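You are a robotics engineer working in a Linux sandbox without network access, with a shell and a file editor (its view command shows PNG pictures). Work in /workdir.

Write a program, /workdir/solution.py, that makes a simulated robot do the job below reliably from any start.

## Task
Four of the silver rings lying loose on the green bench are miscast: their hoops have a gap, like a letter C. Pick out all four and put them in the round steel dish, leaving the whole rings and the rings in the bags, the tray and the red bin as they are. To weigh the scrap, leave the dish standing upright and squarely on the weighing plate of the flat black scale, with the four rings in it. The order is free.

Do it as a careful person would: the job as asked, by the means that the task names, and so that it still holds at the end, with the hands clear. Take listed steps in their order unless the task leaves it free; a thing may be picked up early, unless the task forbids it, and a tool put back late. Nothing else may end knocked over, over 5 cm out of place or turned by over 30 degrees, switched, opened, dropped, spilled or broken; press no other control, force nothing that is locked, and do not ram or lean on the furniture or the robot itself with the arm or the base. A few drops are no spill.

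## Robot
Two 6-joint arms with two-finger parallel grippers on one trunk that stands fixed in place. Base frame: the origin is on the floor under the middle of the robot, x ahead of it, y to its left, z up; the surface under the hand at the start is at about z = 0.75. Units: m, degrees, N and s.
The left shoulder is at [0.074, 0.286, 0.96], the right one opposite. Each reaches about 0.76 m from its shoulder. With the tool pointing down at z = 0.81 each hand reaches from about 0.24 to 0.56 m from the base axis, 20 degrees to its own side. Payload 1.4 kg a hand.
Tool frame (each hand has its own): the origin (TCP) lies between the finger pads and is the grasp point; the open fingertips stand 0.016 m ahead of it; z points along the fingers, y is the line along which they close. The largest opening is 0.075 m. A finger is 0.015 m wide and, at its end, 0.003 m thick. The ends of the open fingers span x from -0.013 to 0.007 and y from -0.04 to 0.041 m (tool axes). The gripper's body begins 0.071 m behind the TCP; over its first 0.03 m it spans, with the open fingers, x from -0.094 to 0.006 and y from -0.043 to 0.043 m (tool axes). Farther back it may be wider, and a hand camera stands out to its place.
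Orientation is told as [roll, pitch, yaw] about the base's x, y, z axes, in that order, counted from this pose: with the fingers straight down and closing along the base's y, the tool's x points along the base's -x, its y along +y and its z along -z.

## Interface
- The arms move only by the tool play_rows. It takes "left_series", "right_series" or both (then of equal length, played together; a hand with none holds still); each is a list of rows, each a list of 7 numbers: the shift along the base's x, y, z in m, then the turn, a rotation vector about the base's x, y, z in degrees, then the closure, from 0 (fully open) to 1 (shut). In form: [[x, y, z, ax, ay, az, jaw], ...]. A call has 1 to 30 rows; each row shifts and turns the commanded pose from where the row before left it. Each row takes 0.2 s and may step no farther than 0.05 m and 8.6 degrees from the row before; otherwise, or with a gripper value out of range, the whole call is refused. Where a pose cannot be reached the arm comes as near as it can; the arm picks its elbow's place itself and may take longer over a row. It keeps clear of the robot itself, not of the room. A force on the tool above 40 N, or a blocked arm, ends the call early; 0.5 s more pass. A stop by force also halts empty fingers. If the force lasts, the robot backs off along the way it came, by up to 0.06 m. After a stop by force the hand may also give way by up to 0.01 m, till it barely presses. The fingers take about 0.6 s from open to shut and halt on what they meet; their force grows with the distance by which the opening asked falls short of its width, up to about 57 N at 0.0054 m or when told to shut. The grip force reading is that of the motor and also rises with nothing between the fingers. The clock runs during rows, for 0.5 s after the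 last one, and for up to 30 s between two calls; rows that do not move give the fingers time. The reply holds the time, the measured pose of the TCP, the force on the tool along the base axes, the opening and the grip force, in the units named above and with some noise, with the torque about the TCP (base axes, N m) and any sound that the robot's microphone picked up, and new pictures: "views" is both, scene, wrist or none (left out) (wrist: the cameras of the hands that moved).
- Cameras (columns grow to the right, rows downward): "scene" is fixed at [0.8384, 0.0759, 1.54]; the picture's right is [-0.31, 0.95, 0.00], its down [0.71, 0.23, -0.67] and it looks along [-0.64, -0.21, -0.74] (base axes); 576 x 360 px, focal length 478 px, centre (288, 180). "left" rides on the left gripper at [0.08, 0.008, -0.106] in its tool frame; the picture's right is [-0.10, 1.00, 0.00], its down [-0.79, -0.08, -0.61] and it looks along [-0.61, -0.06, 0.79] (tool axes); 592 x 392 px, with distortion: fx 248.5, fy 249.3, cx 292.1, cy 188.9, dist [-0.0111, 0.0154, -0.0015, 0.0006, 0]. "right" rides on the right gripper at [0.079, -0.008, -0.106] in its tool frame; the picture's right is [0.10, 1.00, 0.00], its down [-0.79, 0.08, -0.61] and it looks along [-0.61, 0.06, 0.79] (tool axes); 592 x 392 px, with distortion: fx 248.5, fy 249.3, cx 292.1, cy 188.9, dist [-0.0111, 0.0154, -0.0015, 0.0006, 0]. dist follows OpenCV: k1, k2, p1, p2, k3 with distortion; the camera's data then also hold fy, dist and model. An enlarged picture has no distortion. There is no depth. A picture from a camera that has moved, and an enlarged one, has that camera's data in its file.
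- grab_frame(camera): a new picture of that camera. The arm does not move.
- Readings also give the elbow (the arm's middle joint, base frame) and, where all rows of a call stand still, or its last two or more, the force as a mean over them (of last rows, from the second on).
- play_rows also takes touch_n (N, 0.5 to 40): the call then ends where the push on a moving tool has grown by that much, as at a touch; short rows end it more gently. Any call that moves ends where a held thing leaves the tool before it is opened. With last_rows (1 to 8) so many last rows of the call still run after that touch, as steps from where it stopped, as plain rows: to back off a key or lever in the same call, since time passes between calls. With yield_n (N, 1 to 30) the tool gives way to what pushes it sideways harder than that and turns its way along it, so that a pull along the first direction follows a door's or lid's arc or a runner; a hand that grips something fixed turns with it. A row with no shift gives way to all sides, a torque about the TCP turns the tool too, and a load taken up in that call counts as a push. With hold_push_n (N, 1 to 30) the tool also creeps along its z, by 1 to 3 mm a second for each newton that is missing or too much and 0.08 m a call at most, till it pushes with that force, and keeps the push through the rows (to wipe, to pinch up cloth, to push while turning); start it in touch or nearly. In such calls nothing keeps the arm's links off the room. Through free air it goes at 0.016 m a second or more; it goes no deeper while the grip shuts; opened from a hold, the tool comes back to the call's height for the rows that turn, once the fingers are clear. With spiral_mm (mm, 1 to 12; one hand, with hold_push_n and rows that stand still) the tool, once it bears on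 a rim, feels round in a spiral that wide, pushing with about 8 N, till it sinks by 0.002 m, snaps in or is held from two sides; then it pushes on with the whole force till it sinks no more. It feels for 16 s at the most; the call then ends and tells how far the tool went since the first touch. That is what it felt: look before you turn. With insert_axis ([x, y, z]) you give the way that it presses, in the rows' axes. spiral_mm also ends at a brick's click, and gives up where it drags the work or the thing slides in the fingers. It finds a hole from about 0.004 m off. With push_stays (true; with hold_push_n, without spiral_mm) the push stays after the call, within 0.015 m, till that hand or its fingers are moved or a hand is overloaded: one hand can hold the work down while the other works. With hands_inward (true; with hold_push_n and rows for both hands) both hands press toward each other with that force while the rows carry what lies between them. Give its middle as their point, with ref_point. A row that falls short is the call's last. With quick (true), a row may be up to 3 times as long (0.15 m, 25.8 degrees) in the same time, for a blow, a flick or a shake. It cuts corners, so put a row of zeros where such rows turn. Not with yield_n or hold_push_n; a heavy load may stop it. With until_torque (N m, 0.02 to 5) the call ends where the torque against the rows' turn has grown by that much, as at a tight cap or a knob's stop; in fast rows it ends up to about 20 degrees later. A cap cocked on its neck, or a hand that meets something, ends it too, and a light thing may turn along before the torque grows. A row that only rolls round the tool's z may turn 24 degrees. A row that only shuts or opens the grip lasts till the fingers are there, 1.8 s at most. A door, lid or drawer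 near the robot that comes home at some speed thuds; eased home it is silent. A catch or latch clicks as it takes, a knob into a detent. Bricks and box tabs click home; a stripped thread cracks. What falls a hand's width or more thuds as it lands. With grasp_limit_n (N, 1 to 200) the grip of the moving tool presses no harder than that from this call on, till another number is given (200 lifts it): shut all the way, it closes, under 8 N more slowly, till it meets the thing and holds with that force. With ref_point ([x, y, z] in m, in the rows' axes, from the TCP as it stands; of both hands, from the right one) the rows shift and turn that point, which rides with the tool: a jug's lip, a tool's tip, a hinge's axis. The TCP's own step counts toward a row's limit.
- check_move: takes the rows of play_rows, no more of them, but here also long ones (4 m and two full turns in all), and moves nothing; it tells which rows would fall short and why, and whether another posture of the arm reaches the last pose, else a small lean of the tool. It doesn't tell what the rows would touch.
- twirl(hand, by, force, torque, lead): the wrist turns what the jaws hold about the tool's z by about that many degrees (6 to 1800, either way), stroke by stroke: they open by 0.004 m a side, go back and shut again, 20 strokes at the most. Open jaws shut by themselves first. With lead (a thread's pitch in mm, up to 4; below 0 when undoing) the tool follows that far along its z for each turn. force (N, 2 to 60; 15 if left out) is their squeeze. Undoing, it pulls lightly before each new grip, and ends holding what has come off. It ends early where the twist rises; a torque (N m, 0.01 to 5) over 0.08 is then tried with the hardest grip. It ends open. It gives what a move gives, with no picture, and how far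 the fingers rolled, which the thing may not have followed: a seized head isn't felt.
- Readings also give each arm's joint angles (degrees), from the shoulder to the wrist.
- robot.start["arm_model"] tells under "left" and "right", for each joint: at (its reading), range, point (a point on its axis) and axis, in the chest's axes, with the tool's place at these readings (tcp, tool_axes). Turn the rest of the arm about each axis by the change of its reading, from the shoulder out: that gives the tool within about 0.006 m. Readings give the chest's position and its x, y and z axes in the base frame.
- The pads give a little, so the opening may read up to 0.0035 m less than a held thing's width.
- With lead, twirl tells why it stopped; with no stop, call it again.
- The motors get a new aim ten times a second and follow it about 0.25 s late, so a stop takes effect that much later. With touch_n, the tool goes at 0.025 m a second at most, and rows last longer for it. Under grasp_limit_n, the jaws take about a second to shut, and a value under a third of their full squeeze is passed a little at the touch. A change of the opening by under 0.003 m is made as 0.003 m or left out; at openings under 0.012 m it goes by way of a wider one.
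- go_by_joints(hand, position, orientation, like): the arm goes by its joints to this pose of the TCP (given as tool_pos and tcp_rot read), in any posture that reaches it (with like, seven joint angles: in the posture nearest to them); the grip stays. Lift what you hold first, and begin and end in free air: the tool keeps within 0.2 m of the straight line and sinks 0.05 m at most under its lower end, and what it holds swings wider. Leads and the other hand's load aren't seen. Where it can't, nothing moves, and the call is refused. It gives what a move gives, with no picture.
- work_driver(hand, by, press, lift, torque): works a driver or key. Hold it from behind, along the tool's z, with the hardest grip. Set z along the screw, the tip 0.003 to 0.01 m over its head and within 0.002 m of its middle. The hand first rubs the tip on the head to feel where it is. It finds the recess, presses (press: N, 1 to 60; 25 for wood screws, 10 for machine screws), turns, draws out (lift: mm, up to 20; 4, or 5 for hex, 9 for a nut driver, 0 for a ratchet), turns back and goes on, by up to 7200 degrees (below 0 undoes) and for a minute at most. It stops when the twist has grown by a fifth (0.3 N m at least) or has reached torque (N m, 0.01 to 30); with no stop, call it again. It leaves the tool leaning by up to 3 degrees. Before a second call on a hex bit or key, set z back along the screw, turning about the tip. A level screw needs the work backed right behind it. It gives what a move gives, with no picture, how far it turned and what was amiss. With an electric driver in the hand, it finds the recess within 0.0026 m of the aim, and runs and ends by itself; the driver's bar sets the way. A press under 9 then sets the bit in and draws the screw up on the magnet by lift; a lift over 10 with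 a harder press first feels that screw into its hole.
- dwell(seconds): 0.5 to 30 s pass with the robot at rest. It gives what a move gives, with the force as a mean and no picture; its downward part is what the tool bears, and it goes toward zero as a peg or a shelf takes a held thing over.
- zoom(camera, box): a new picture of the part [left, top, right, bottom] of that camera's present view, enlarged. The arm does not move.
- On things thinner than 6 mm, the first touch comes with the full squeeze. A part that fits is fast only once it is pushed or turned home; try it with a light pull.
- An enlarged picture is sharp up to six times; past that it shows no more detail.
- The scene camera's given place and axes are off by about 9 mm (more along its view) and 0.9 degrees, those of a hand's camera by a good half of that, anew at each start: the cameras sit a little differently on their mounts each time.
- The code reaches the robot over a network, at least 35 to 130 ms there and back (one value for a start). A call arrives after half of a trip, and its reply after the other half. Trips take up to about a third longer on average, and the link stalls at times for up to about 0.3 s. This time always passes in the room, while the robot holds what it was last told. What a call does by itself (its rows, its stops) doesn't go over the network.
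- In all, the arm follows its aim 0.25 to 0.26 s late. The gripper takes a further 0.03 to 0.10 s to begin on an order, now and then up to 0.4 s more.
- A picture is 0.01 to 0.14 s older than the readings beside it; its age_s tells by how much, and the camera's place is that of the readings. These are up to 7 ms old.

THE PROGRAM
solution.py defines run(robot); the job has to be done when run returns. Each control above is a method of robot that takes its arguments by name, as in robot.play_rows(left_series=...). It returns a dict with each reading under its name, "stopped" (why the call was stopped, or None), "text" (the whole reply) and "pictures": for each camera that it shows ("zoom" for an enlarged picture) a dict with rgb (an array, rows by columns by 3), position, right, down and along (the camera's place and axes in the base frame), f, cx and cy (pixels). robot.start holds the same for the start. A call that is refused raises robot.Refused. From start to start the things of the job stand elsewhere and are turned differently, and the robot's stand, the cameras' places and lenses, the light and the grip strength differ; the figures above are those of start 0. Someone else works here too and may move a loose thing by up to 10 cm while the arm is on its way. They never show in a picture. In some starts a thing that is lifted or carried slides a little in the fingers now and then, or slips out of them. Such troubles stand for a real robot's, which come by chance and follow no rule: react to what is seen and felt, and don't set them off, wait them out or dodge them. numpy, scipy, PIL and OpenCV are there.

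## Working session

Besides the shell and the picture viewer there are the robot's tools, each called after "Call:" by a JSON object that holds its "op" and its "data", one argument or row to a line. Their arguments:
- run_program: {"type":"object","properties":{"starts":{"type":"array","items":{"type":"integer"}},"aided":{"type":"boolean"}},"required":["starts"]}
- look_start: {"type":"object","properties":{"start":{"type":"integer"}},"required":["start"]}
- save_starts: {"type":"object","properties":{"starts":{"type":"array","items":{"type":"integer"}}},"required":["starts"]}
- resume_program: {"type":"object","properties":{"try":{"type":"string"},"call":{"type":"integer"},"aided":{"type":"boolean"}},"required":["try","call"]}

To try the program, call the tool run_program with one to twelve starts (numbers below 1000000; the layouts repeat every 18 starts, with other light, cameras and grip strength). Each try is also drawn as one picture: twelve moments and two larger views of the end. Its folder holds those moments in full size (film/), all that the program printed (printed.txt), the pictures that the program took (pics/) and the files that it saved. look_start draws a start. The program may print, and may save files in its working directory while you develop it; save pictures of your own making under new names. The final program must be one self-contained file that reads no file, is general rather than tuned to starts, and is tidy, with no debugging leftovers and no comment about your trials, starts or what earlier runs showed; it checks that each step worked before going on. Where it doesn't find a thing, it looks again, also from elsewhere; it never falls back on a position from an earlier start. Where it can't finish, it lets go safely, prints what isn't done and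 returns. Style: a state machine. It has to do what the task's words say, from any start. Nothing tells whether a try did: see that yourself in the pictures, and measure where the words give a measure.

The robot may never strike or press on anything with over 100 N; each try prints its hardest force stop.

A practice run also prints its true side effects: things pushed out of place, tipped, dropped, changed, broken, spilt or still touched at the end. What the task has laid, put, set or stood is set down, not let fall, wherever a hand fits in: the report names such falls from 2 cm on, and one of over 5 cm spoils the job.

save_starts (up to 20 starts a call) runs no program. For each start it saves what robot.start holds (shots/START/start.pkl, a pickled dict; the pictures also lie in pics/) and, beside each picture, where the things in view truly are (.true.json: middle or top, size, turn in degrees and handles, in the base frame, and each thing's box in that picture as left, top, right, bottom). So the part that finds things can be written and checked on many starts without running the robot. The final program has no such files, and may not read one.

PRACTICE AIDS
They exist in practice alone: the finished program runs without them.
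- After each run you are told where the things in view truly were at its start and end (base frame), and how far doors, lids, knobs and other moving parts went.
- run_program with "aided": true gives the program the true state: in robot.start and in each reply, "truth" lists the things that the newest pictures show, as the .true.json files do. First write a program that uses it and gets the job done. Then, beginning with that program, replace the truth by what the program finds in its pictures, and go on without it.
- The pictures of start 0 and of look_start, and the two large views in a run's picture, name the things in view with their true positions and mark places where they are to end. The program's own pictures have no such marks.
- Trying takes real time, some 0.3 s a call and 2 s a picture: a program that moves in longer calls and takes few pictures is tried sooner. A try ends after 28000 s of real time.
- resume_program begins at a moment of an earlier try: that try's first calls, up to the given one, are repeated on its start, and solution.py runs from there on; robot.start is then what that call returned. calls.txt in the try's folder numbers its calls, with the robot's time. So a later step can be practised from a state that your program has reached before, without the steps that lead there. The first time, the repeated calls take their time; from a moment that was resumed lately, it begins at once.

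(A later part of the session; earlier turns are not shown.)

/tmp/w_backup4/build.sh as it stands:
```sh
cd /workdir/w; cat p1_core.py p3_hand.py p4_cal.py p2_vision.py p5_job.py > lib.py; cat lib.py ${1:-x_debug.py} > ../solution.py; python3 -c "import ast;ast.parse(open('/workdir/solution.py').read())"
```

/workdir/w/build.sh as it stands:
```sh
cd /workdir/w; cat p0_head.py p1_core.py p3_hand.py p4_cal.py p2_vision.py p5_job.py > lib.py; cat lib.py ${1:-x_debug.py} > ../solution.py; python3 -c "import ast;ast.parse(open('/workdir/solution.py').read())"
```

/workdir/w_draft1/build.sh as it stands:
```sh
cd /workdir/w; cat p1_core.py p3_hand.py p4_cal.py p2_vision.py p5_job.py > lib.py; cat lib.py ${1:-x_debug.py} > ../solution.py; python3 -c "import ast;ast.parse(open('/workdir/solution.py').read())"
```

View /workdir/runs/022_start307/film.png

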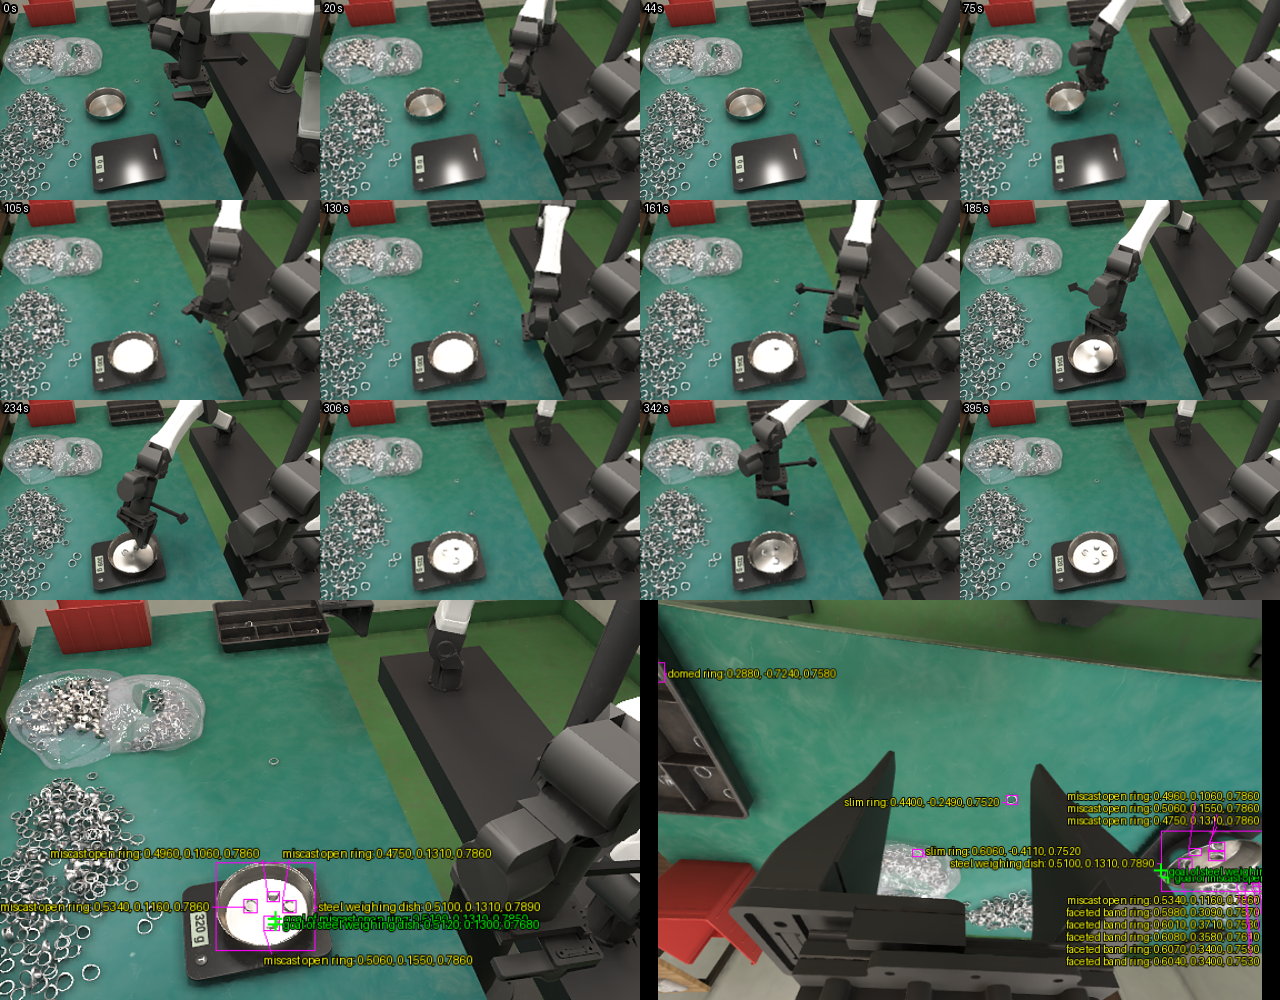

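Call:
{"op": "run_program", "data": {
  "starts": [309,310,311,312,313,314,315,316,317]
}}

```text
start 309: the program ran to its end; ended at 323 s after 143 calls; force stops 0; side effects: none; picture: runs/023_start309/film.png
truly, at the start (base frame, m): miscast open ring middle [0.316, -0.164, 0.754], turned 126.0 degrees; steel weighing dish middle [0.469, -0.205, 0.771], turned 150.0 degrees; miscast open ring middle [0.216, -0.045, 0.754], turned 92.0 degrees; miscast open ring middle [0.286, 0.108, 0.754], turned -84.0 degrees; miscast open ring middle [0.198, 0.006, 0.754], turned 108.0 degrees; bench scale pan top [0.412, 0.13, 0.768], turned 90.0 degrees; slim ring middle [0.34, -0.249, 0.752], turned 90.0 degrees; bench scale middle [0.43, 0.13, 0.759], turned 90.0 degrees; small signet ring middle [0.518, -0.383, 0.755], turned -38.0 degrees; slim ring middle [0.536, -0.369, 0.756], turned -109.0 degrees; bench scale tare button middle [0.516, 0.185, 0.769], slid to -0.0 (shut 0.0, open 0.002); small signet ring middle [0.548, -0.365, 0.753], turned 124.0 degrees; slim ring middle [0.506, -0.411, 0.752], turned 112.0 degrees; small signet ring middle [0.547, -0.373, 0.762], turned -27.0 degrees; small signet ring middle [0.558, -0.373, 0.756], turned 107.0 degrees; slim ring middle [0.536, -0.391, 0.752], turned 34.0 degrees
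truly, at the end (base frame, m): miscast open ring middle [0.44, 0.127, 0.786], turned -130.0 degrees; steel weighing dish middle [0.41, 0.128, 0.789], turned -171.0 degrees; miscast open ring middle [0.423, 0.108, 0.786], turned 142.0 degrees; miscast open ring middle [0.427, 0.158, 0.786], turned -78.0 degrees; miscast open ring middle [0.391, 0.127, 0.786], turned 119.0 degrees; bench scale pan top [0.412, 0.13, 0.768], turned 90.0 degrees; slim ring middle [0.34, -0.249, 0.752], turned 90.0 degrees; inspection lamp cord middle [0.3, 0.545, 0.754]; ring sizing stick middle [0.44, 0.53, 0.851], turned 90.0 degrees; faceted band ring middle [0.499, 0.309, 0.757], turned -83.0 degrees; faceted band ring middle [0.508, 0.357, 0.761], turned 4.0 degrees; faceted band ring middle [0.501, 0.371, 0.753], turned 24.0 degrees; faceted band ring middle [0.507, 0.34, 0.759], turned -65.0 degrees; faceted band ring middle [0.505, 0.34, 0.753], turned -109.0 degrees; faceted band ring middle [0.507, 0.302, 0.756], turned -31.0 degrees; faceted band ring middle [0.515, 0.381, 0.759], turned -39.0 degrees
truly, parts that move: bench scale tare button slides from 0 (shut) to 2 (open) mm: -0 at the start, -0 to -0 on the way, -0 at the end

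start 310: the program ran to its end; ended at 354 s after 148 calls; force stops 0; side effects: none; picture: runs/023_start310/film.png
truly, at the start (base frame, m): miscast open ring middle [0.321, -0.037, 0.754], turned 151.0 degrees; steel weighing dish middle [0.465, -0.114, 0.771], turned -160.0 degrees; miscast open ring middle [0.254, -0.217, 0.754], turned 153.0 degrees; miscast open ring middle [0.307, -0.104, 0.754], turned -180.0 degrees; miscast open ring middle [0.205, 0.139, 0.754], turned 129.0 degrees; bench scale pan top [0.412, 0.08, 0.768], turned 90.0 degrees; slim ring middle [0.34, -0.299, 0.752], turned 90.0 degrees; bench scale middle [0.43, 0.08, 0.759], turned 90.0 degrees; bench scale tare button middle [0.516, 0.135, 0.769], slid to -0.0 (shut 0.0, open 0.002); faceted band ring middle [0.514, 0.211, 0.759], turned -20.0 degrees; slim ring middle [0.536, -0.419, 0.756], turned -109.0 degrees; small signet ring middle [0.518, -0.433, 0.755], turned -38.0 degrees; small signet ring middle [0.548, -0.415, 0.753], turned 124.0 degrees; small signet ring middle [0.547, -0.423, 0.762], turned -27.0 degrees; faceted band ring middle [0.499, 0.259, 0.757], turned -83.0 degrees; domed ring middle [0.573, -0.401, 0.758], turned 106.0 degrees
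truly, at the end (base frame, m): miscast open ring middle [0.446, 0.08, 0.786], turned 179.0 degrees; steel weighing dish middle [0.413, 0.079, 0.789], turned -138.0 degrees; miscast open ring middle [0.426, 0.055, 0.786], turned -45.0 degrees; miscast open ring middle [0.415, 0.108, 0.786], turned 180.0 degrees; miscast open ring middle [0.388, 0.063, 0.786], turned 115.0 degrees; bench scale pan top [0.412, 0.08, 0.768], turned 90.0 degrees; inspection lamp plug middle [0.187, 0.52, 0.812], turned 90.0 degrees; slim ring middle [0.34, -0.299, 0.752], turned 90.0 degrees; inspection lamp cord middle [0.3, 0.495, 0.754]; ring sizing stick middle [0.44, 0.48, 0.851], turned 90.0 degrees; upper lamp arm middle [0.352, 0.631, 1.137], turned to -0.0 degrees (shut -35.0, open 25.0); lamp shade middle [0.447, 0.58, 1.136], turned to -0.0 degrees (shut -15.0, open 100.0); lower lamp arm middle [0.215, 0.703, 0.973], turned to -0.0 degrees (shut -25.0, open 15.0); faceted band ring middle [0.501, 0.321, 0.753], turned 24.0 degrees; faceted band ring middle [0.508, 0.307, 0.761], turned 4.0 degrees; faceted band ring middle [0.507, 0.29, 0.759], turned -65.0 degrees
truly, parts that move: bench scale tare button slides from 0 (shut) to 2 (open) mm: -0 at the start, -0 to -0 on the way, -0 at the end; upper lamp arm turns from -35 (shut) to 25 (open) degrees: -0 at the start, -0 to -0 on the way, -0 at the end; lamp shade turns from -15 (shut) to 100 (open) degrees: -0 at the start, -0 to -0 on the way, -0 at the end; lower lamp arm turns from -25 (shut) to 15 (open) degrees: -0 at the start, -0 to -0 on the way, -0 at the end

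start 311: the program ran to its end; ended at 368 s after 159 calls; force stops 0; side effects: none; picture: runs/023_start311/film.png
truly, at the start (base frame, m): miscast open ring middle [0.422, -0.219, 0.754], turned -60.0 degrees; steel weighing dish middle [0.513, -0.057, 0.771], turned 84.0 degrees; miscast open ring middle [0.274, -0.052, 0.754], turned -51.0 degrees; miscast open ring middle [0.298, 0.045, 0.754], turned 72.0 degrees; miscast open ring middle [0.176, 0.114, 0.754], turned -21.0 degrees; bench scale pan top [0.462, 0.13, 0.768], turned 90.0 degrees; slim ring middle [0.39, -0.249, 0.752], turned 90.0 degrees; bench scale middle [0.48, 0.13, 0.759], turned 90.0 degrees; bench scale tare button middle [0.566, 0.185, 0.769], slid to -0.0 (shut 0.0, open 0.002); faceted band ring middle [0.564, 0.261, 0.759], turned -20.0 degrees; faceted band ring middle [0.549, 0.309, 0.757], turned -83.0 degrees; faceted band ring middle [0.557, 0.302, 0.756], turned -31.0 degrees; faceted band ring middle [0.571, 0.297, 0.767], turned -58.0 degrees; faceted band ring middle [0.573, 0.291, 0.763], turned 12.0 degrees; faceted band ring middle [0.582, 0.28, 0.759], turned -42.0 degrees; faceted band ring middle [0.573, 0.305, 0.767], turned 132.0 degrees
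truly, at the end (base frame, m): miscast open ring middle [0.449, 0.154, 0.786], turned -53.0 degrees; steel weighing dish middle [0.46, 0.131, 0.789], turned 106.0 degrees; miscast open ring middle [0.473, 0.159, 0.786], turned 47.0 degrees; miscast open ring middle [0.484, 0.117, 0.786], turned 134.0 degrees; miscast open ring middle [0.451, 0.122, 0.79], turned 38.0 degrees; bench scale pan top [0.462, 0.13, 0.768], turned 90.0 degrees; slim ring middle [0.39, -0.249, 0.752], turned 90.0 degrees; inspection lamp cord middle [0.35, 0.545, 0.754]; ring sizing stick middle [0.49, 0.53, 0.851], turned 90.0 degrees; faceted band ring middle [0.549, 0.309, 0.757], turned -83.0 degrees; faceted band ring middle [0.551, 0.371, 0.753], turned 24.0 degrees; faceted band ring middle [0.558, 0.357, 0.761], turned 4.0 degrees; faceted band ring middle [0.557, 0.34, 0.759], turned -65.0 degrees; faceted band ring middle [0.555, 0.34, 0.753], turned -109.0 degrees; slim ring middle [0.556, -0.411, 0.752], turned 112.0 degrees; faceted band ring middle [0.565, 0.381, 0.759], turned -39.0 degrees
truly, parts that move: bench scale tare button slides from 0 (shut) to 2 (open) mm: -0 at the start, -0 to -0 on the way, -0 at the end; upper lamp arm turns from -35 (shut) to 25 (open) degrees: -0 at the start, -0 to -0 on the way, -0 at the end; lower lamp arm turns from -25 (shut) to 15 (open) degrees: -0 at the start, -0 to -0 on the way, -0 at the end

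start 312: the program ran to its end; ended at 330 s after 145 calls; force stops 0; side effects: none; picture: runs/023_start312/film.png
truly, at the start (base frame, m): miscast open ring middle [0.309, -0.054, 0.754], turned -111.0 degrees; steel weighing dish middle [0.459, -0.175, 0.771], turned -74.0 degrees; miscast open ring middle [0.271, -0.18, 0.754], turned 4.0 degrees; miscast open ring middle [0.268, 0.094, 0.754], turned 9.0 degrees; miscast open ring middle [0.266, 0.023, 0.754], turned 119.0 degrees; bench scale pan top [0.412, 0.13, 0.768], turned 90.0 degrees; slim ring middle [0.34, -0.249, 0.752], turned 90.0 degrees; bench scale middle [0.43, 0.13, 0.759], turned 90.0 degrees; bench scale tare button middle [0.516, 0.185, 0.769], slid to -0.0 (shut 0.0, open 0.002); faceted band ring middle [0.514, 0.261, 0.759], turned -20.0 degrees; small signet ring middle [0.518, -0.383, 0.755], turned -38.0 degrees; slim ring middle [0.536, -0.369, 0.756], turned -109.0 degrees; small signet ring middle [0.586, 0.076, 0.753], turned -45.0 degrees; small signet ring middle [0.548, -0.365, 0.753], turned 124.0 degrees; slim ring middle [0.506, -0.411, 0.752], turned 112.0 degrees; small signet ring middle [0.547, -0.373, 0.762], turned -27.0 degrees
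truly, at the end (base frame, m): miscast open ring middle [0.41, 0.16, 0.786], turned -129.0 degrees; steel weighing dish middle [0.411, 0.133, 0.789], turned -39.0 degrees; miscast open ring middle [0.437, 0.14, 0.786], turned 55.0 degrees; miscast open ring middle [0.384, 0.138, 0.786], turned -108.0 degrees; miscast open ring middle [0.416, 0.109, 0.786], turned 142.0 degrees; bench scale pan top [0.412, 0.13, 0.768], turned 90.0 degrees; inspection lamp plug middle [0.187, 0.57, 0.812], turned 90.0 degrees; slim ring middle [0.34, -0.249, 0.752], turned 90.0 degrees; inspection lamp cord middle [0.3, 0.546, 0.754]; ring sizing stick middle [0.44, 0.53, 0.851], turned 90.0 degrees; faceted band ring middle [0.498, 0.309, 0.757], turned -83.0 degrees; faceted band ring middle [0.508, 0.358, 0.761], turned 4.0 degrees; faceted band ring middle [0.501, 0.371, 0.753], turned 24.0 degrees; faceted band ring middle [0.507, 0.34, 0.759], turned -65.0 degrees; faceted band ring middle [0.504, 0.34, 0.753], turned -109.0 degrees; slim ring middle [0.506, -0.411, 0.752], turned 112.0 degrees
truly, parts that move: bench scale tare button slides from 0 (shut) to 2 (open) mm: -0 at the start, -0 to -0 on the way, -0 at the end

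start 313: the program ran to its end; ended at 370 s after 154 calls; force stops 0; side effects: none; picture: runs/023_start313/film.png
truly, at the start (base frame, m): miscast open ring middle [0.446, -0.124, 0.754], turned 126.0 degrees; steel weighing dish middle [0.558, -0.014, 0.771], turned -177.0 degrees; miscast open ring middle [0.45, -0.058, 0.754], turned 144.0 degrees; miscast open ring middle [0.44, 0.067, 0.754], turned -121.0 degrees; miscast open ring middle [0.235, 0.074, 0.754], turned 57.0 degrees; bench scale pan top [0.512, 0.18, 0.768], turned 90.0 degrees; slim ring middle [0.44, -0.199, 0.752], turned 90.0 degrees; bench scale middle [0.53, 0.18, 0.759], turned 90.0 degrees; bench scale tare button middle [0.616, 0.235, 0.769], slid to -0.0 (shut 0.0, open 0.002); faceted band ring middle [0.614, 0.311, 0.759], turned -20.0 degrees; faceted band ring middle [0.598, 0.359, 0.757], turned -83.0 degrees; small signet ring middle [0.618, -0.333, 0.755], turned -38.0 degrees; faceted band ring middle [0.607, 0.352, 0.756], turned -31.0 degrees; slim ring middle [0.606, -0.361, 0.752], turned 112.0 degrees; faceted band ring middle [0.621, 0.347, 0.767], turned -58.0 degrees; slim ring middle [0.636, -0.319, 0.756], turned -109.0 degrees
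truly, at the end (base frame, m): miscast open ring middle [0.506, 0.159, 0.786], turned 47.0 degrees; steel weighing dish middle [0.515, 0.18, 0.789], turned -147.0 degrees; miscast open ring middle [0.537, 0.215, 0.786], turned -43.0 degrees; miscast open ring middle [0.537, 0.166, 0.786], turned -130.0 degrees; miscast open ring middle [0.492, 0.204, 0.786], turned 16.0 degrees; bench scale pan top [0.512, 0.18, 0.768], turned 90.0 degrees; inspection lamp plug middle [0.287, 0.62, 0.812], turned 90.0 degrees; slim ring middle [0.44, -0.199, 0.752], turned 90.0 degrees; inspection lamp cord middle [0.4, 0.596, 0.754]; domed ring middle [0.288, -0.674, 0.758], turned 90.0 degrees; small signet ring middle [0.382, -0.673, 0.757], turned 90.0 degrees; domed ring middle [0.247, -0.698, 0.758], turned -133.0 degrees; bench scale middle [0.53, 0.18, 0.759], turned 90.0 degrees; ring sizing stick middle [0.54, 0.58, 0.851], turned 90.0 degrees; slim ring middle [0.606, -0.361, 0.752], turned 112.0 degrees; small signet ring middle [0.608, -0.403, 0.753], turned 109.0 degrees
truly, parts that move: bench scale tare button slides from 0 (shut) to 2 (open) mm: -0 at the start, -0 to -0 on the way, -0 at the end

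start 314: the program ran to its end; ended at 338 s after 145 calls; force stops 0; side effects: none; picture: runs/023_start314/film.png
truly, at the start (base frame, m): miscast open ring middle [0.306, -0.029, 0.754], turned 5.0 degrees; steel weighing dish middle [0.528, -0.098, 0.771], turned 23.0 degrees; miscast open ring middle [0.287, -0.107, 0.754], turned 111.0 degrees; miscast open ring middle [0.383, -0.015, 0.754], turned -157.0 degrees; miscast open ring middle [0.249, 0.03, 0.754], turned -45.0 degrees; bench scale pan top [0.462, 0.13, 0.768], turned 90.0 degrees; slim ring middle [0.39, -0.249, 0.752], turned 90.0 degrees; bench scale middle [0.48, 0.13, 0.759], turned 90.0 degrees; bench scale tare button middle [0.566, 0.185, 0.769], slid to -0.0 (shut 0.0, open 0.002); small signet ring middle [0.568, -0.383, 0.755], turned -38.0 degrees; slim ring middle [0.586, -0.369, 0.756], turned -109.0 degrees; slim ring middle [0.556, -0.411, 0.752], turned 112.0 degrees; small signet ring middle [0.598, -0.365, 0.753], turned 124.0 degrees; small signet ring middle [0.597, -0.373, 0.762], turned -27.0 degrees; faceted band ring middle [0.564, 0.261, 0.759], turned -20.0 degrees; small signet ring middle [0.594, -0.39, 0.756], turned -161.0 degrees
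truly, at the end (base frame, m): miscast open ring middle [0.464, 0.157, 0.786], turned -40.0 degrees; steel weighing dish middle [0.462, 0.128, 0.789], turned 49.0 degrees; miscast open ring middle [0.488, 0.117, 0.786], turned -132.0 degrees; miscast open ring middle [0.462, 0.103, 0.786], turned -132.0 degrees; miscast open ring middle [0.437, 0.12, 0.786], turned -45.0 degrees; bench scale pan top [0.462, 0.13, 0.768], turned 90.0 degrees; inspection lamp plug middle [0.237, 0.57, 0.812], turned 90.0 degrees; slim ring middle [0.39, -0.249, 0.752], turned 90.0 degrees; inspection lamp cord middle [0.35, 0.546, 0.754]; ring sizing stick middle [0.49, 0.53, 0.851], turned 90.0 degrees; faceted band ring middle [0.548, 0.309, 0.757], turned -83.0 degrees; slim ring middle [0.556, -0.411, 0.752], turned 112.0 degrees; faceted band ring middle [0.558, 0.358, 0.761], turned 4.0 degrees; faceted band ring middle [0.557, 0.34, 0.759], turned -65.0 degrees; faceted band ring middle [0.554, 0.34, 0.753], turned -109.0 degrees; lower lamp arm middle [0.265, 0.753, 0.973], turned to -0.0 degrees (shut -25.0, open 15.0)
truly, parts that move: bench scale tare button slides from 0 (shut) to 2 (open) mm: -0 at the start, -0 to -0 on the way, -0 at the end; lower lamp arm turns from -25 (shut) to 15 (open) degrees: -0 at the start, -0 to -0 on the way, -0 at the end; upper lamp arm turns from -35 (shut) to 25 (open) degrees: -0 at the start, -0 to -0 on the way, -0 at the end

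start 315: the program ran to its end; ended at 342 s after 143 calls; force stops 0; side effects: none; picture: runs/023_start315/film.png
truly, at the start (base frame, m): miscast open ring middle [0.244, -0.016, 0.754], turned 155.0 degrees; steel weighing dish middle [0.526, -0.148, 0.771], turned -133.0 degrees; miscast open ring middle [0.336, -0.056, 0.754], turned 122.0 degrees; miscast open ring middle [0.284, -0.01, 0.754], turned 157.0 degrees; miscast open ring middle [0.288, 0.072, 0.754], turned 175.0 degrees; bench scale pan top [0.462, 0.18, 0.768], turned 90.0 degrees; slim ring middle [0.39, -0.199, 0.752], turned 90.0 degrees; bench scale middle [0.48, 0.18, 0.759], turned 90.0 degrees; bench scale tare button middle [0.566, 0.235, 0.769], slid to -0.0 (shut 0.0, open 0.002); faceted band ring middle [0.564, 0.311, 0.759], turned -20.0 degrees; small signet ring middle [0.636, 0.126, 0.753], turned -45.0 degrees; small signet ring middle [0.568, -0.333, 0.755], turned -38.0 degrees; slim ring middle [0.556, -0.361, 0.752], turned 112.0 degrees; slim ring middle [0.586, -0.319, 0.756], turned -109.0 degrees; faceted band ring middle [0.548, 0.359, 0.757], turned -83.0 degrees; small signet ring middle [0.651, 0.149, 0.753], turned -69.0 degrees
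truly, at the end (base frame, m): miscast open ring middle [0.452, 0.164, 0.786], turned -170.0 degrees; steel weighing dish middle [0.462, 0.18, 0.789], turned -98.0 degrees; miscast open ring middle [0.442, 0.2, 0.786], turned -161.0 degrees; miscast open ring middle [0.498, 0.187, 0.786], turned -129.0 degrees; miscast open ring middle [0.469, 0.215, 0.786], turned 64.0 degrees; bench scale pan top [0.462, 0.18, 0.768], turned 90.0 degrees; slim ring middle [0.39, -0.199, 0.752], turned 90.0 degrees; inspection lamp cord middle [0.35, 0.596, 0.754]; bench scale middle [0.48, 0.18, 0.759], turned 90.0 degrees; faceted band ring middle [0.548, 0.359, 0.757], turned -83.0 degrees; domed ring middle [0.238, -0.674, 0.758], turned 90.0 degrees; ring sizing stick middle [0.49, 0.58, 0.851], turned 90.0 degrees; faceted band ring middle [0.557, 0.39, 0.759], turned -65.0 degrees; faceted band ring middle [0.557, 0.352, 0.756], turned -31.0 degrees; slim ring middle [0.556, -0.361, 0.752], turned 112.0 degrees; faceted band ring middle [0.554, 0.39, 0.753], turned -109.0 degrees
truly, parts that move: bench scale tare button slides from 0 (shut) to 2 (open) mm: -0 at the start, -0 to -0 on the way, -0 at the end

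start 316: the program ran to its end; ended at 340 s after 142 calls; force stops 0; side effects: none; picture: runs/023_start316/film.png
truly, at the start (base frame, m): miscast open ring middle [0.306, -0.094, 0.754], turned 9.0 degrees; steel weighing dish middle [0.492, -0.065, 0.771], turned -8.0 degrees; miscast open ring middle [0.356, -0.115, 0.754], turned -44.0 degrees; miscast open ring middle [0.304, -0.038, 0.754], turned -144.0 degrees; miscast open ring middle [0.308, 0.009, 0.754], turned 148.0 degrees; bench scale pan top [0.462, 0.18, 0.768], turned 90.0 degrees; slim ring middle [0.39, -0.199, 0.752], turned 90.0 degrees; small signet ring middle [0.568, -0.333, 0.755], turned -38.0 degrees; slim ring middle [0.556, -0.361, 0.752], turned 112.0 degrees; slim ring middle [0.586, -0.319, 0.756], turned -109.0 degrees; small signet ring middle [0.598, -0.315, 0.753], turned 124.0 degrees; bench scale middle [0.48, 0.18, 0.759], turned 90.0 degrees; small signet ring middle [0.597, -0.323, 0.762], turned -27.0 degrees; small signet ring middle [0.593, -0.341, 0.756], turned -161.0 degrees; small signet ring middle [0.583, -0.362, 0.76], turned -111.0 degrees; small signet ring middle [0.584, -0.357, 0.763], turned -82.0 degrees
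truly, at the end (base frame, m): miscast open ring middle [0.495, 0.183, 0.786], turned 51.0 degrees; steel weighing dish middle [0.463, 0.178, 0.789], turned 13.0 degrees; miscast open ring middle [0.44, 0.192, 0.786], turned -25.0 degrees; miscast open ring middle [0.451, 0.163, 0.786], turned -138.0 degrees; miscast open ring middle [0.464, 0.208, 0.786], turned -126.0 degrees; bench scale pan top [0.462, 0.18, 0.768], turned 90.0 degrees; inspection lamp plug middle [0.237, 0.62, 0.812], turned 90.0 degrees; slim ring middle [0.39, -0.199, 0.752], turned 90.0 degrees; inspection lamp cord middle [0.35, 0.595, 0.754]; bench scale middle [0.48, 0.18, 0.759], turned 90.0 degrees; faceted band ring middle [0.549, 0.359, 0.757], turned -83.0 degrees; domed ring middle [0.238, -0.674, 0.758], turned 90.0 degrees; ring sizing stick middle [0.49, 0.58, 0.851], turned 90.0 degrees; slim ring middle [0.556, -0.361, 0.752], turned 112.0 degrees; small signet ring middle [0.558, -0.403, 0.753], turned 109.0 degrees; faceted band ring middle [0.557, 0.39, 0.759], turned -65.0 degrees
truly, parts that move: bench scale tare button slides from 0 (shut) to 2 (open) mm: -0 at the start, -0 to -0 on the way, -0 at the end

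start 317: the program ran to its end; ended at 338 s after 147 calls; force stops 0; side effects: none; picture: runs/023_start317/film.png
truly, at the start (base frame, m): miscast open ring middle [0.39, -0.038, 0.754], turned 53.0 degrees; steel weighing dish middle [0.482, -0.179, 0.771], turned -176.0 degrees; miscast open ring middle [0.326, -0.057, 0.754], turned 38.0 degrees; miscast open ring middle [0.246, 0.025, 0.754], turned 60.0 degrees; miscast open ring middle [0.28, -0.047, 0.754], turned -140.0 degrees; bench scale pan top [0.462, 0.13, 0.768], turned 90.0 degrees; slim ring middle [0.39, -0.249, 0.752], turned 90.0 degrees; bench scale middle [0.48, 0.13, 0.759], turned 90.0 degrees; bench scale tare button middle [0.566, 0.185, 0.769], slid to -0.0 (shut 0.0, open 0.002); faceted band ring middle [0.564, 0.261, 0.759], turned -20.0 degrees; faceted band ring middle [0.549, 0.309, 0.757], turned -83.0 degrees; faceted band ring middle [0.557, 0.302, 0.756], turned -31.0 degrees; faceted band ring middle [0.571, 0.297, 0.767], turned -58.0 degrees; small signet ring middle [0.636, 0.076, 0.753], turned -45.0 degrees; faceted band ring middle [0.573, 0.291, 0.763], turned 12.0 degrees; faceted band ring middle [0.582, 0.28, 0.759], turned -42.0 degrees
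truly, at the end (base frame, m): miscast open ring middle [0.477, 0.15, 0.786], turned 50.0 degrees; steel weighing dish middle [0.464, 0.131, 0.789], turned -145.0 degrees; miscast open ring middle [0.488, 0.118, 0.786], turned 48.0 degrees; miscast open ring middle [0.441, 0.088, 0.786], turned 48.0 degrees; miscast open ring middle [0.44, 0.151, 0.786], turned -172.0 degrees; bench scale pan top [0.462, 0.13, 0.768], turned 90.0 degrees; inspection lamp plug middle [0.237, 0.57, 0.812], turned 90.0 degrees; slim ring middle [0.39, -0.249, 0.752], turned 90.0 degrees; inspection lamp cord middle [0.35, 0.545, 0.754]; ring sizing stick middle [0.49, 0.53, 0.851], turned 90.0 degrees; slim ring middle [0.556, -0.411, 0.752], turned 112.0 degrees; faceted band ring middle [0.549, 0.309, 0.757], turned -83.0 degrees; lower lamp arm middle [0.265, 0.753, 0.973], turned to -0.0 degrees (shut -25.0, open 15.0); faceted band ring middle [0.551, 0.371, 0.753], turned 24.0 degrees; faceted band ring middle [0.558, 0.357, 0.761], turned 4.0 degrees; faceted band ring middle [0.557, 0.34, 0.759], turned -65.0 degrees
truly, parts that move: bench scale tare button slides from 0 (shut) to 2 (open) mm: -0 at the start, -0 to -0 on the way, -0 at the end; lower lamp arm turns from -25 (shut) to 15 (open) degrees: -0 at the start, -0 to -0 on the way, -0 at the end; upper lamp arm turns from -35 (shut) to 25 (open) degrees: -0 at the start, -0 to -0 on the way, -0 at the end
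```

```bash
cd /workdir/w; ls ../runs/023_start311/film; cat ../runs/02[23]_*/printed.txt | sort | uniq -c; python3 - <<'E'
import glob
from PIL import Image, ImageDraw
fs=sorted(glob.glob('/workdir/runs/02[23]_start*'))
W,H=384,240
im=Image.new('RGB',(W*4,H*5))
for i,f in enumerate(fs):
    p=sorted(glob.glob(f+'/pics/*zoom*.png'))[-1]
    a=Image.open(p).convert('RGB').resize((W,H));ImageDraw.Draw(a).text((4,4),f[-3:],fill='yellow')
    im.paste(a,(W*(i%4),H*(i//4)))
im.save('a.png')
E
sh build.sh
```

```text
00_0s.png
01_15s.png
02_45s.png
03_71s.png
04_98s.png
05_121s.png
06_149s.png
07_184s.png
08_221s.png
09_266s.png
10_327s.png
11_368s.png
      1 pinch: the arm does not get to its place
```

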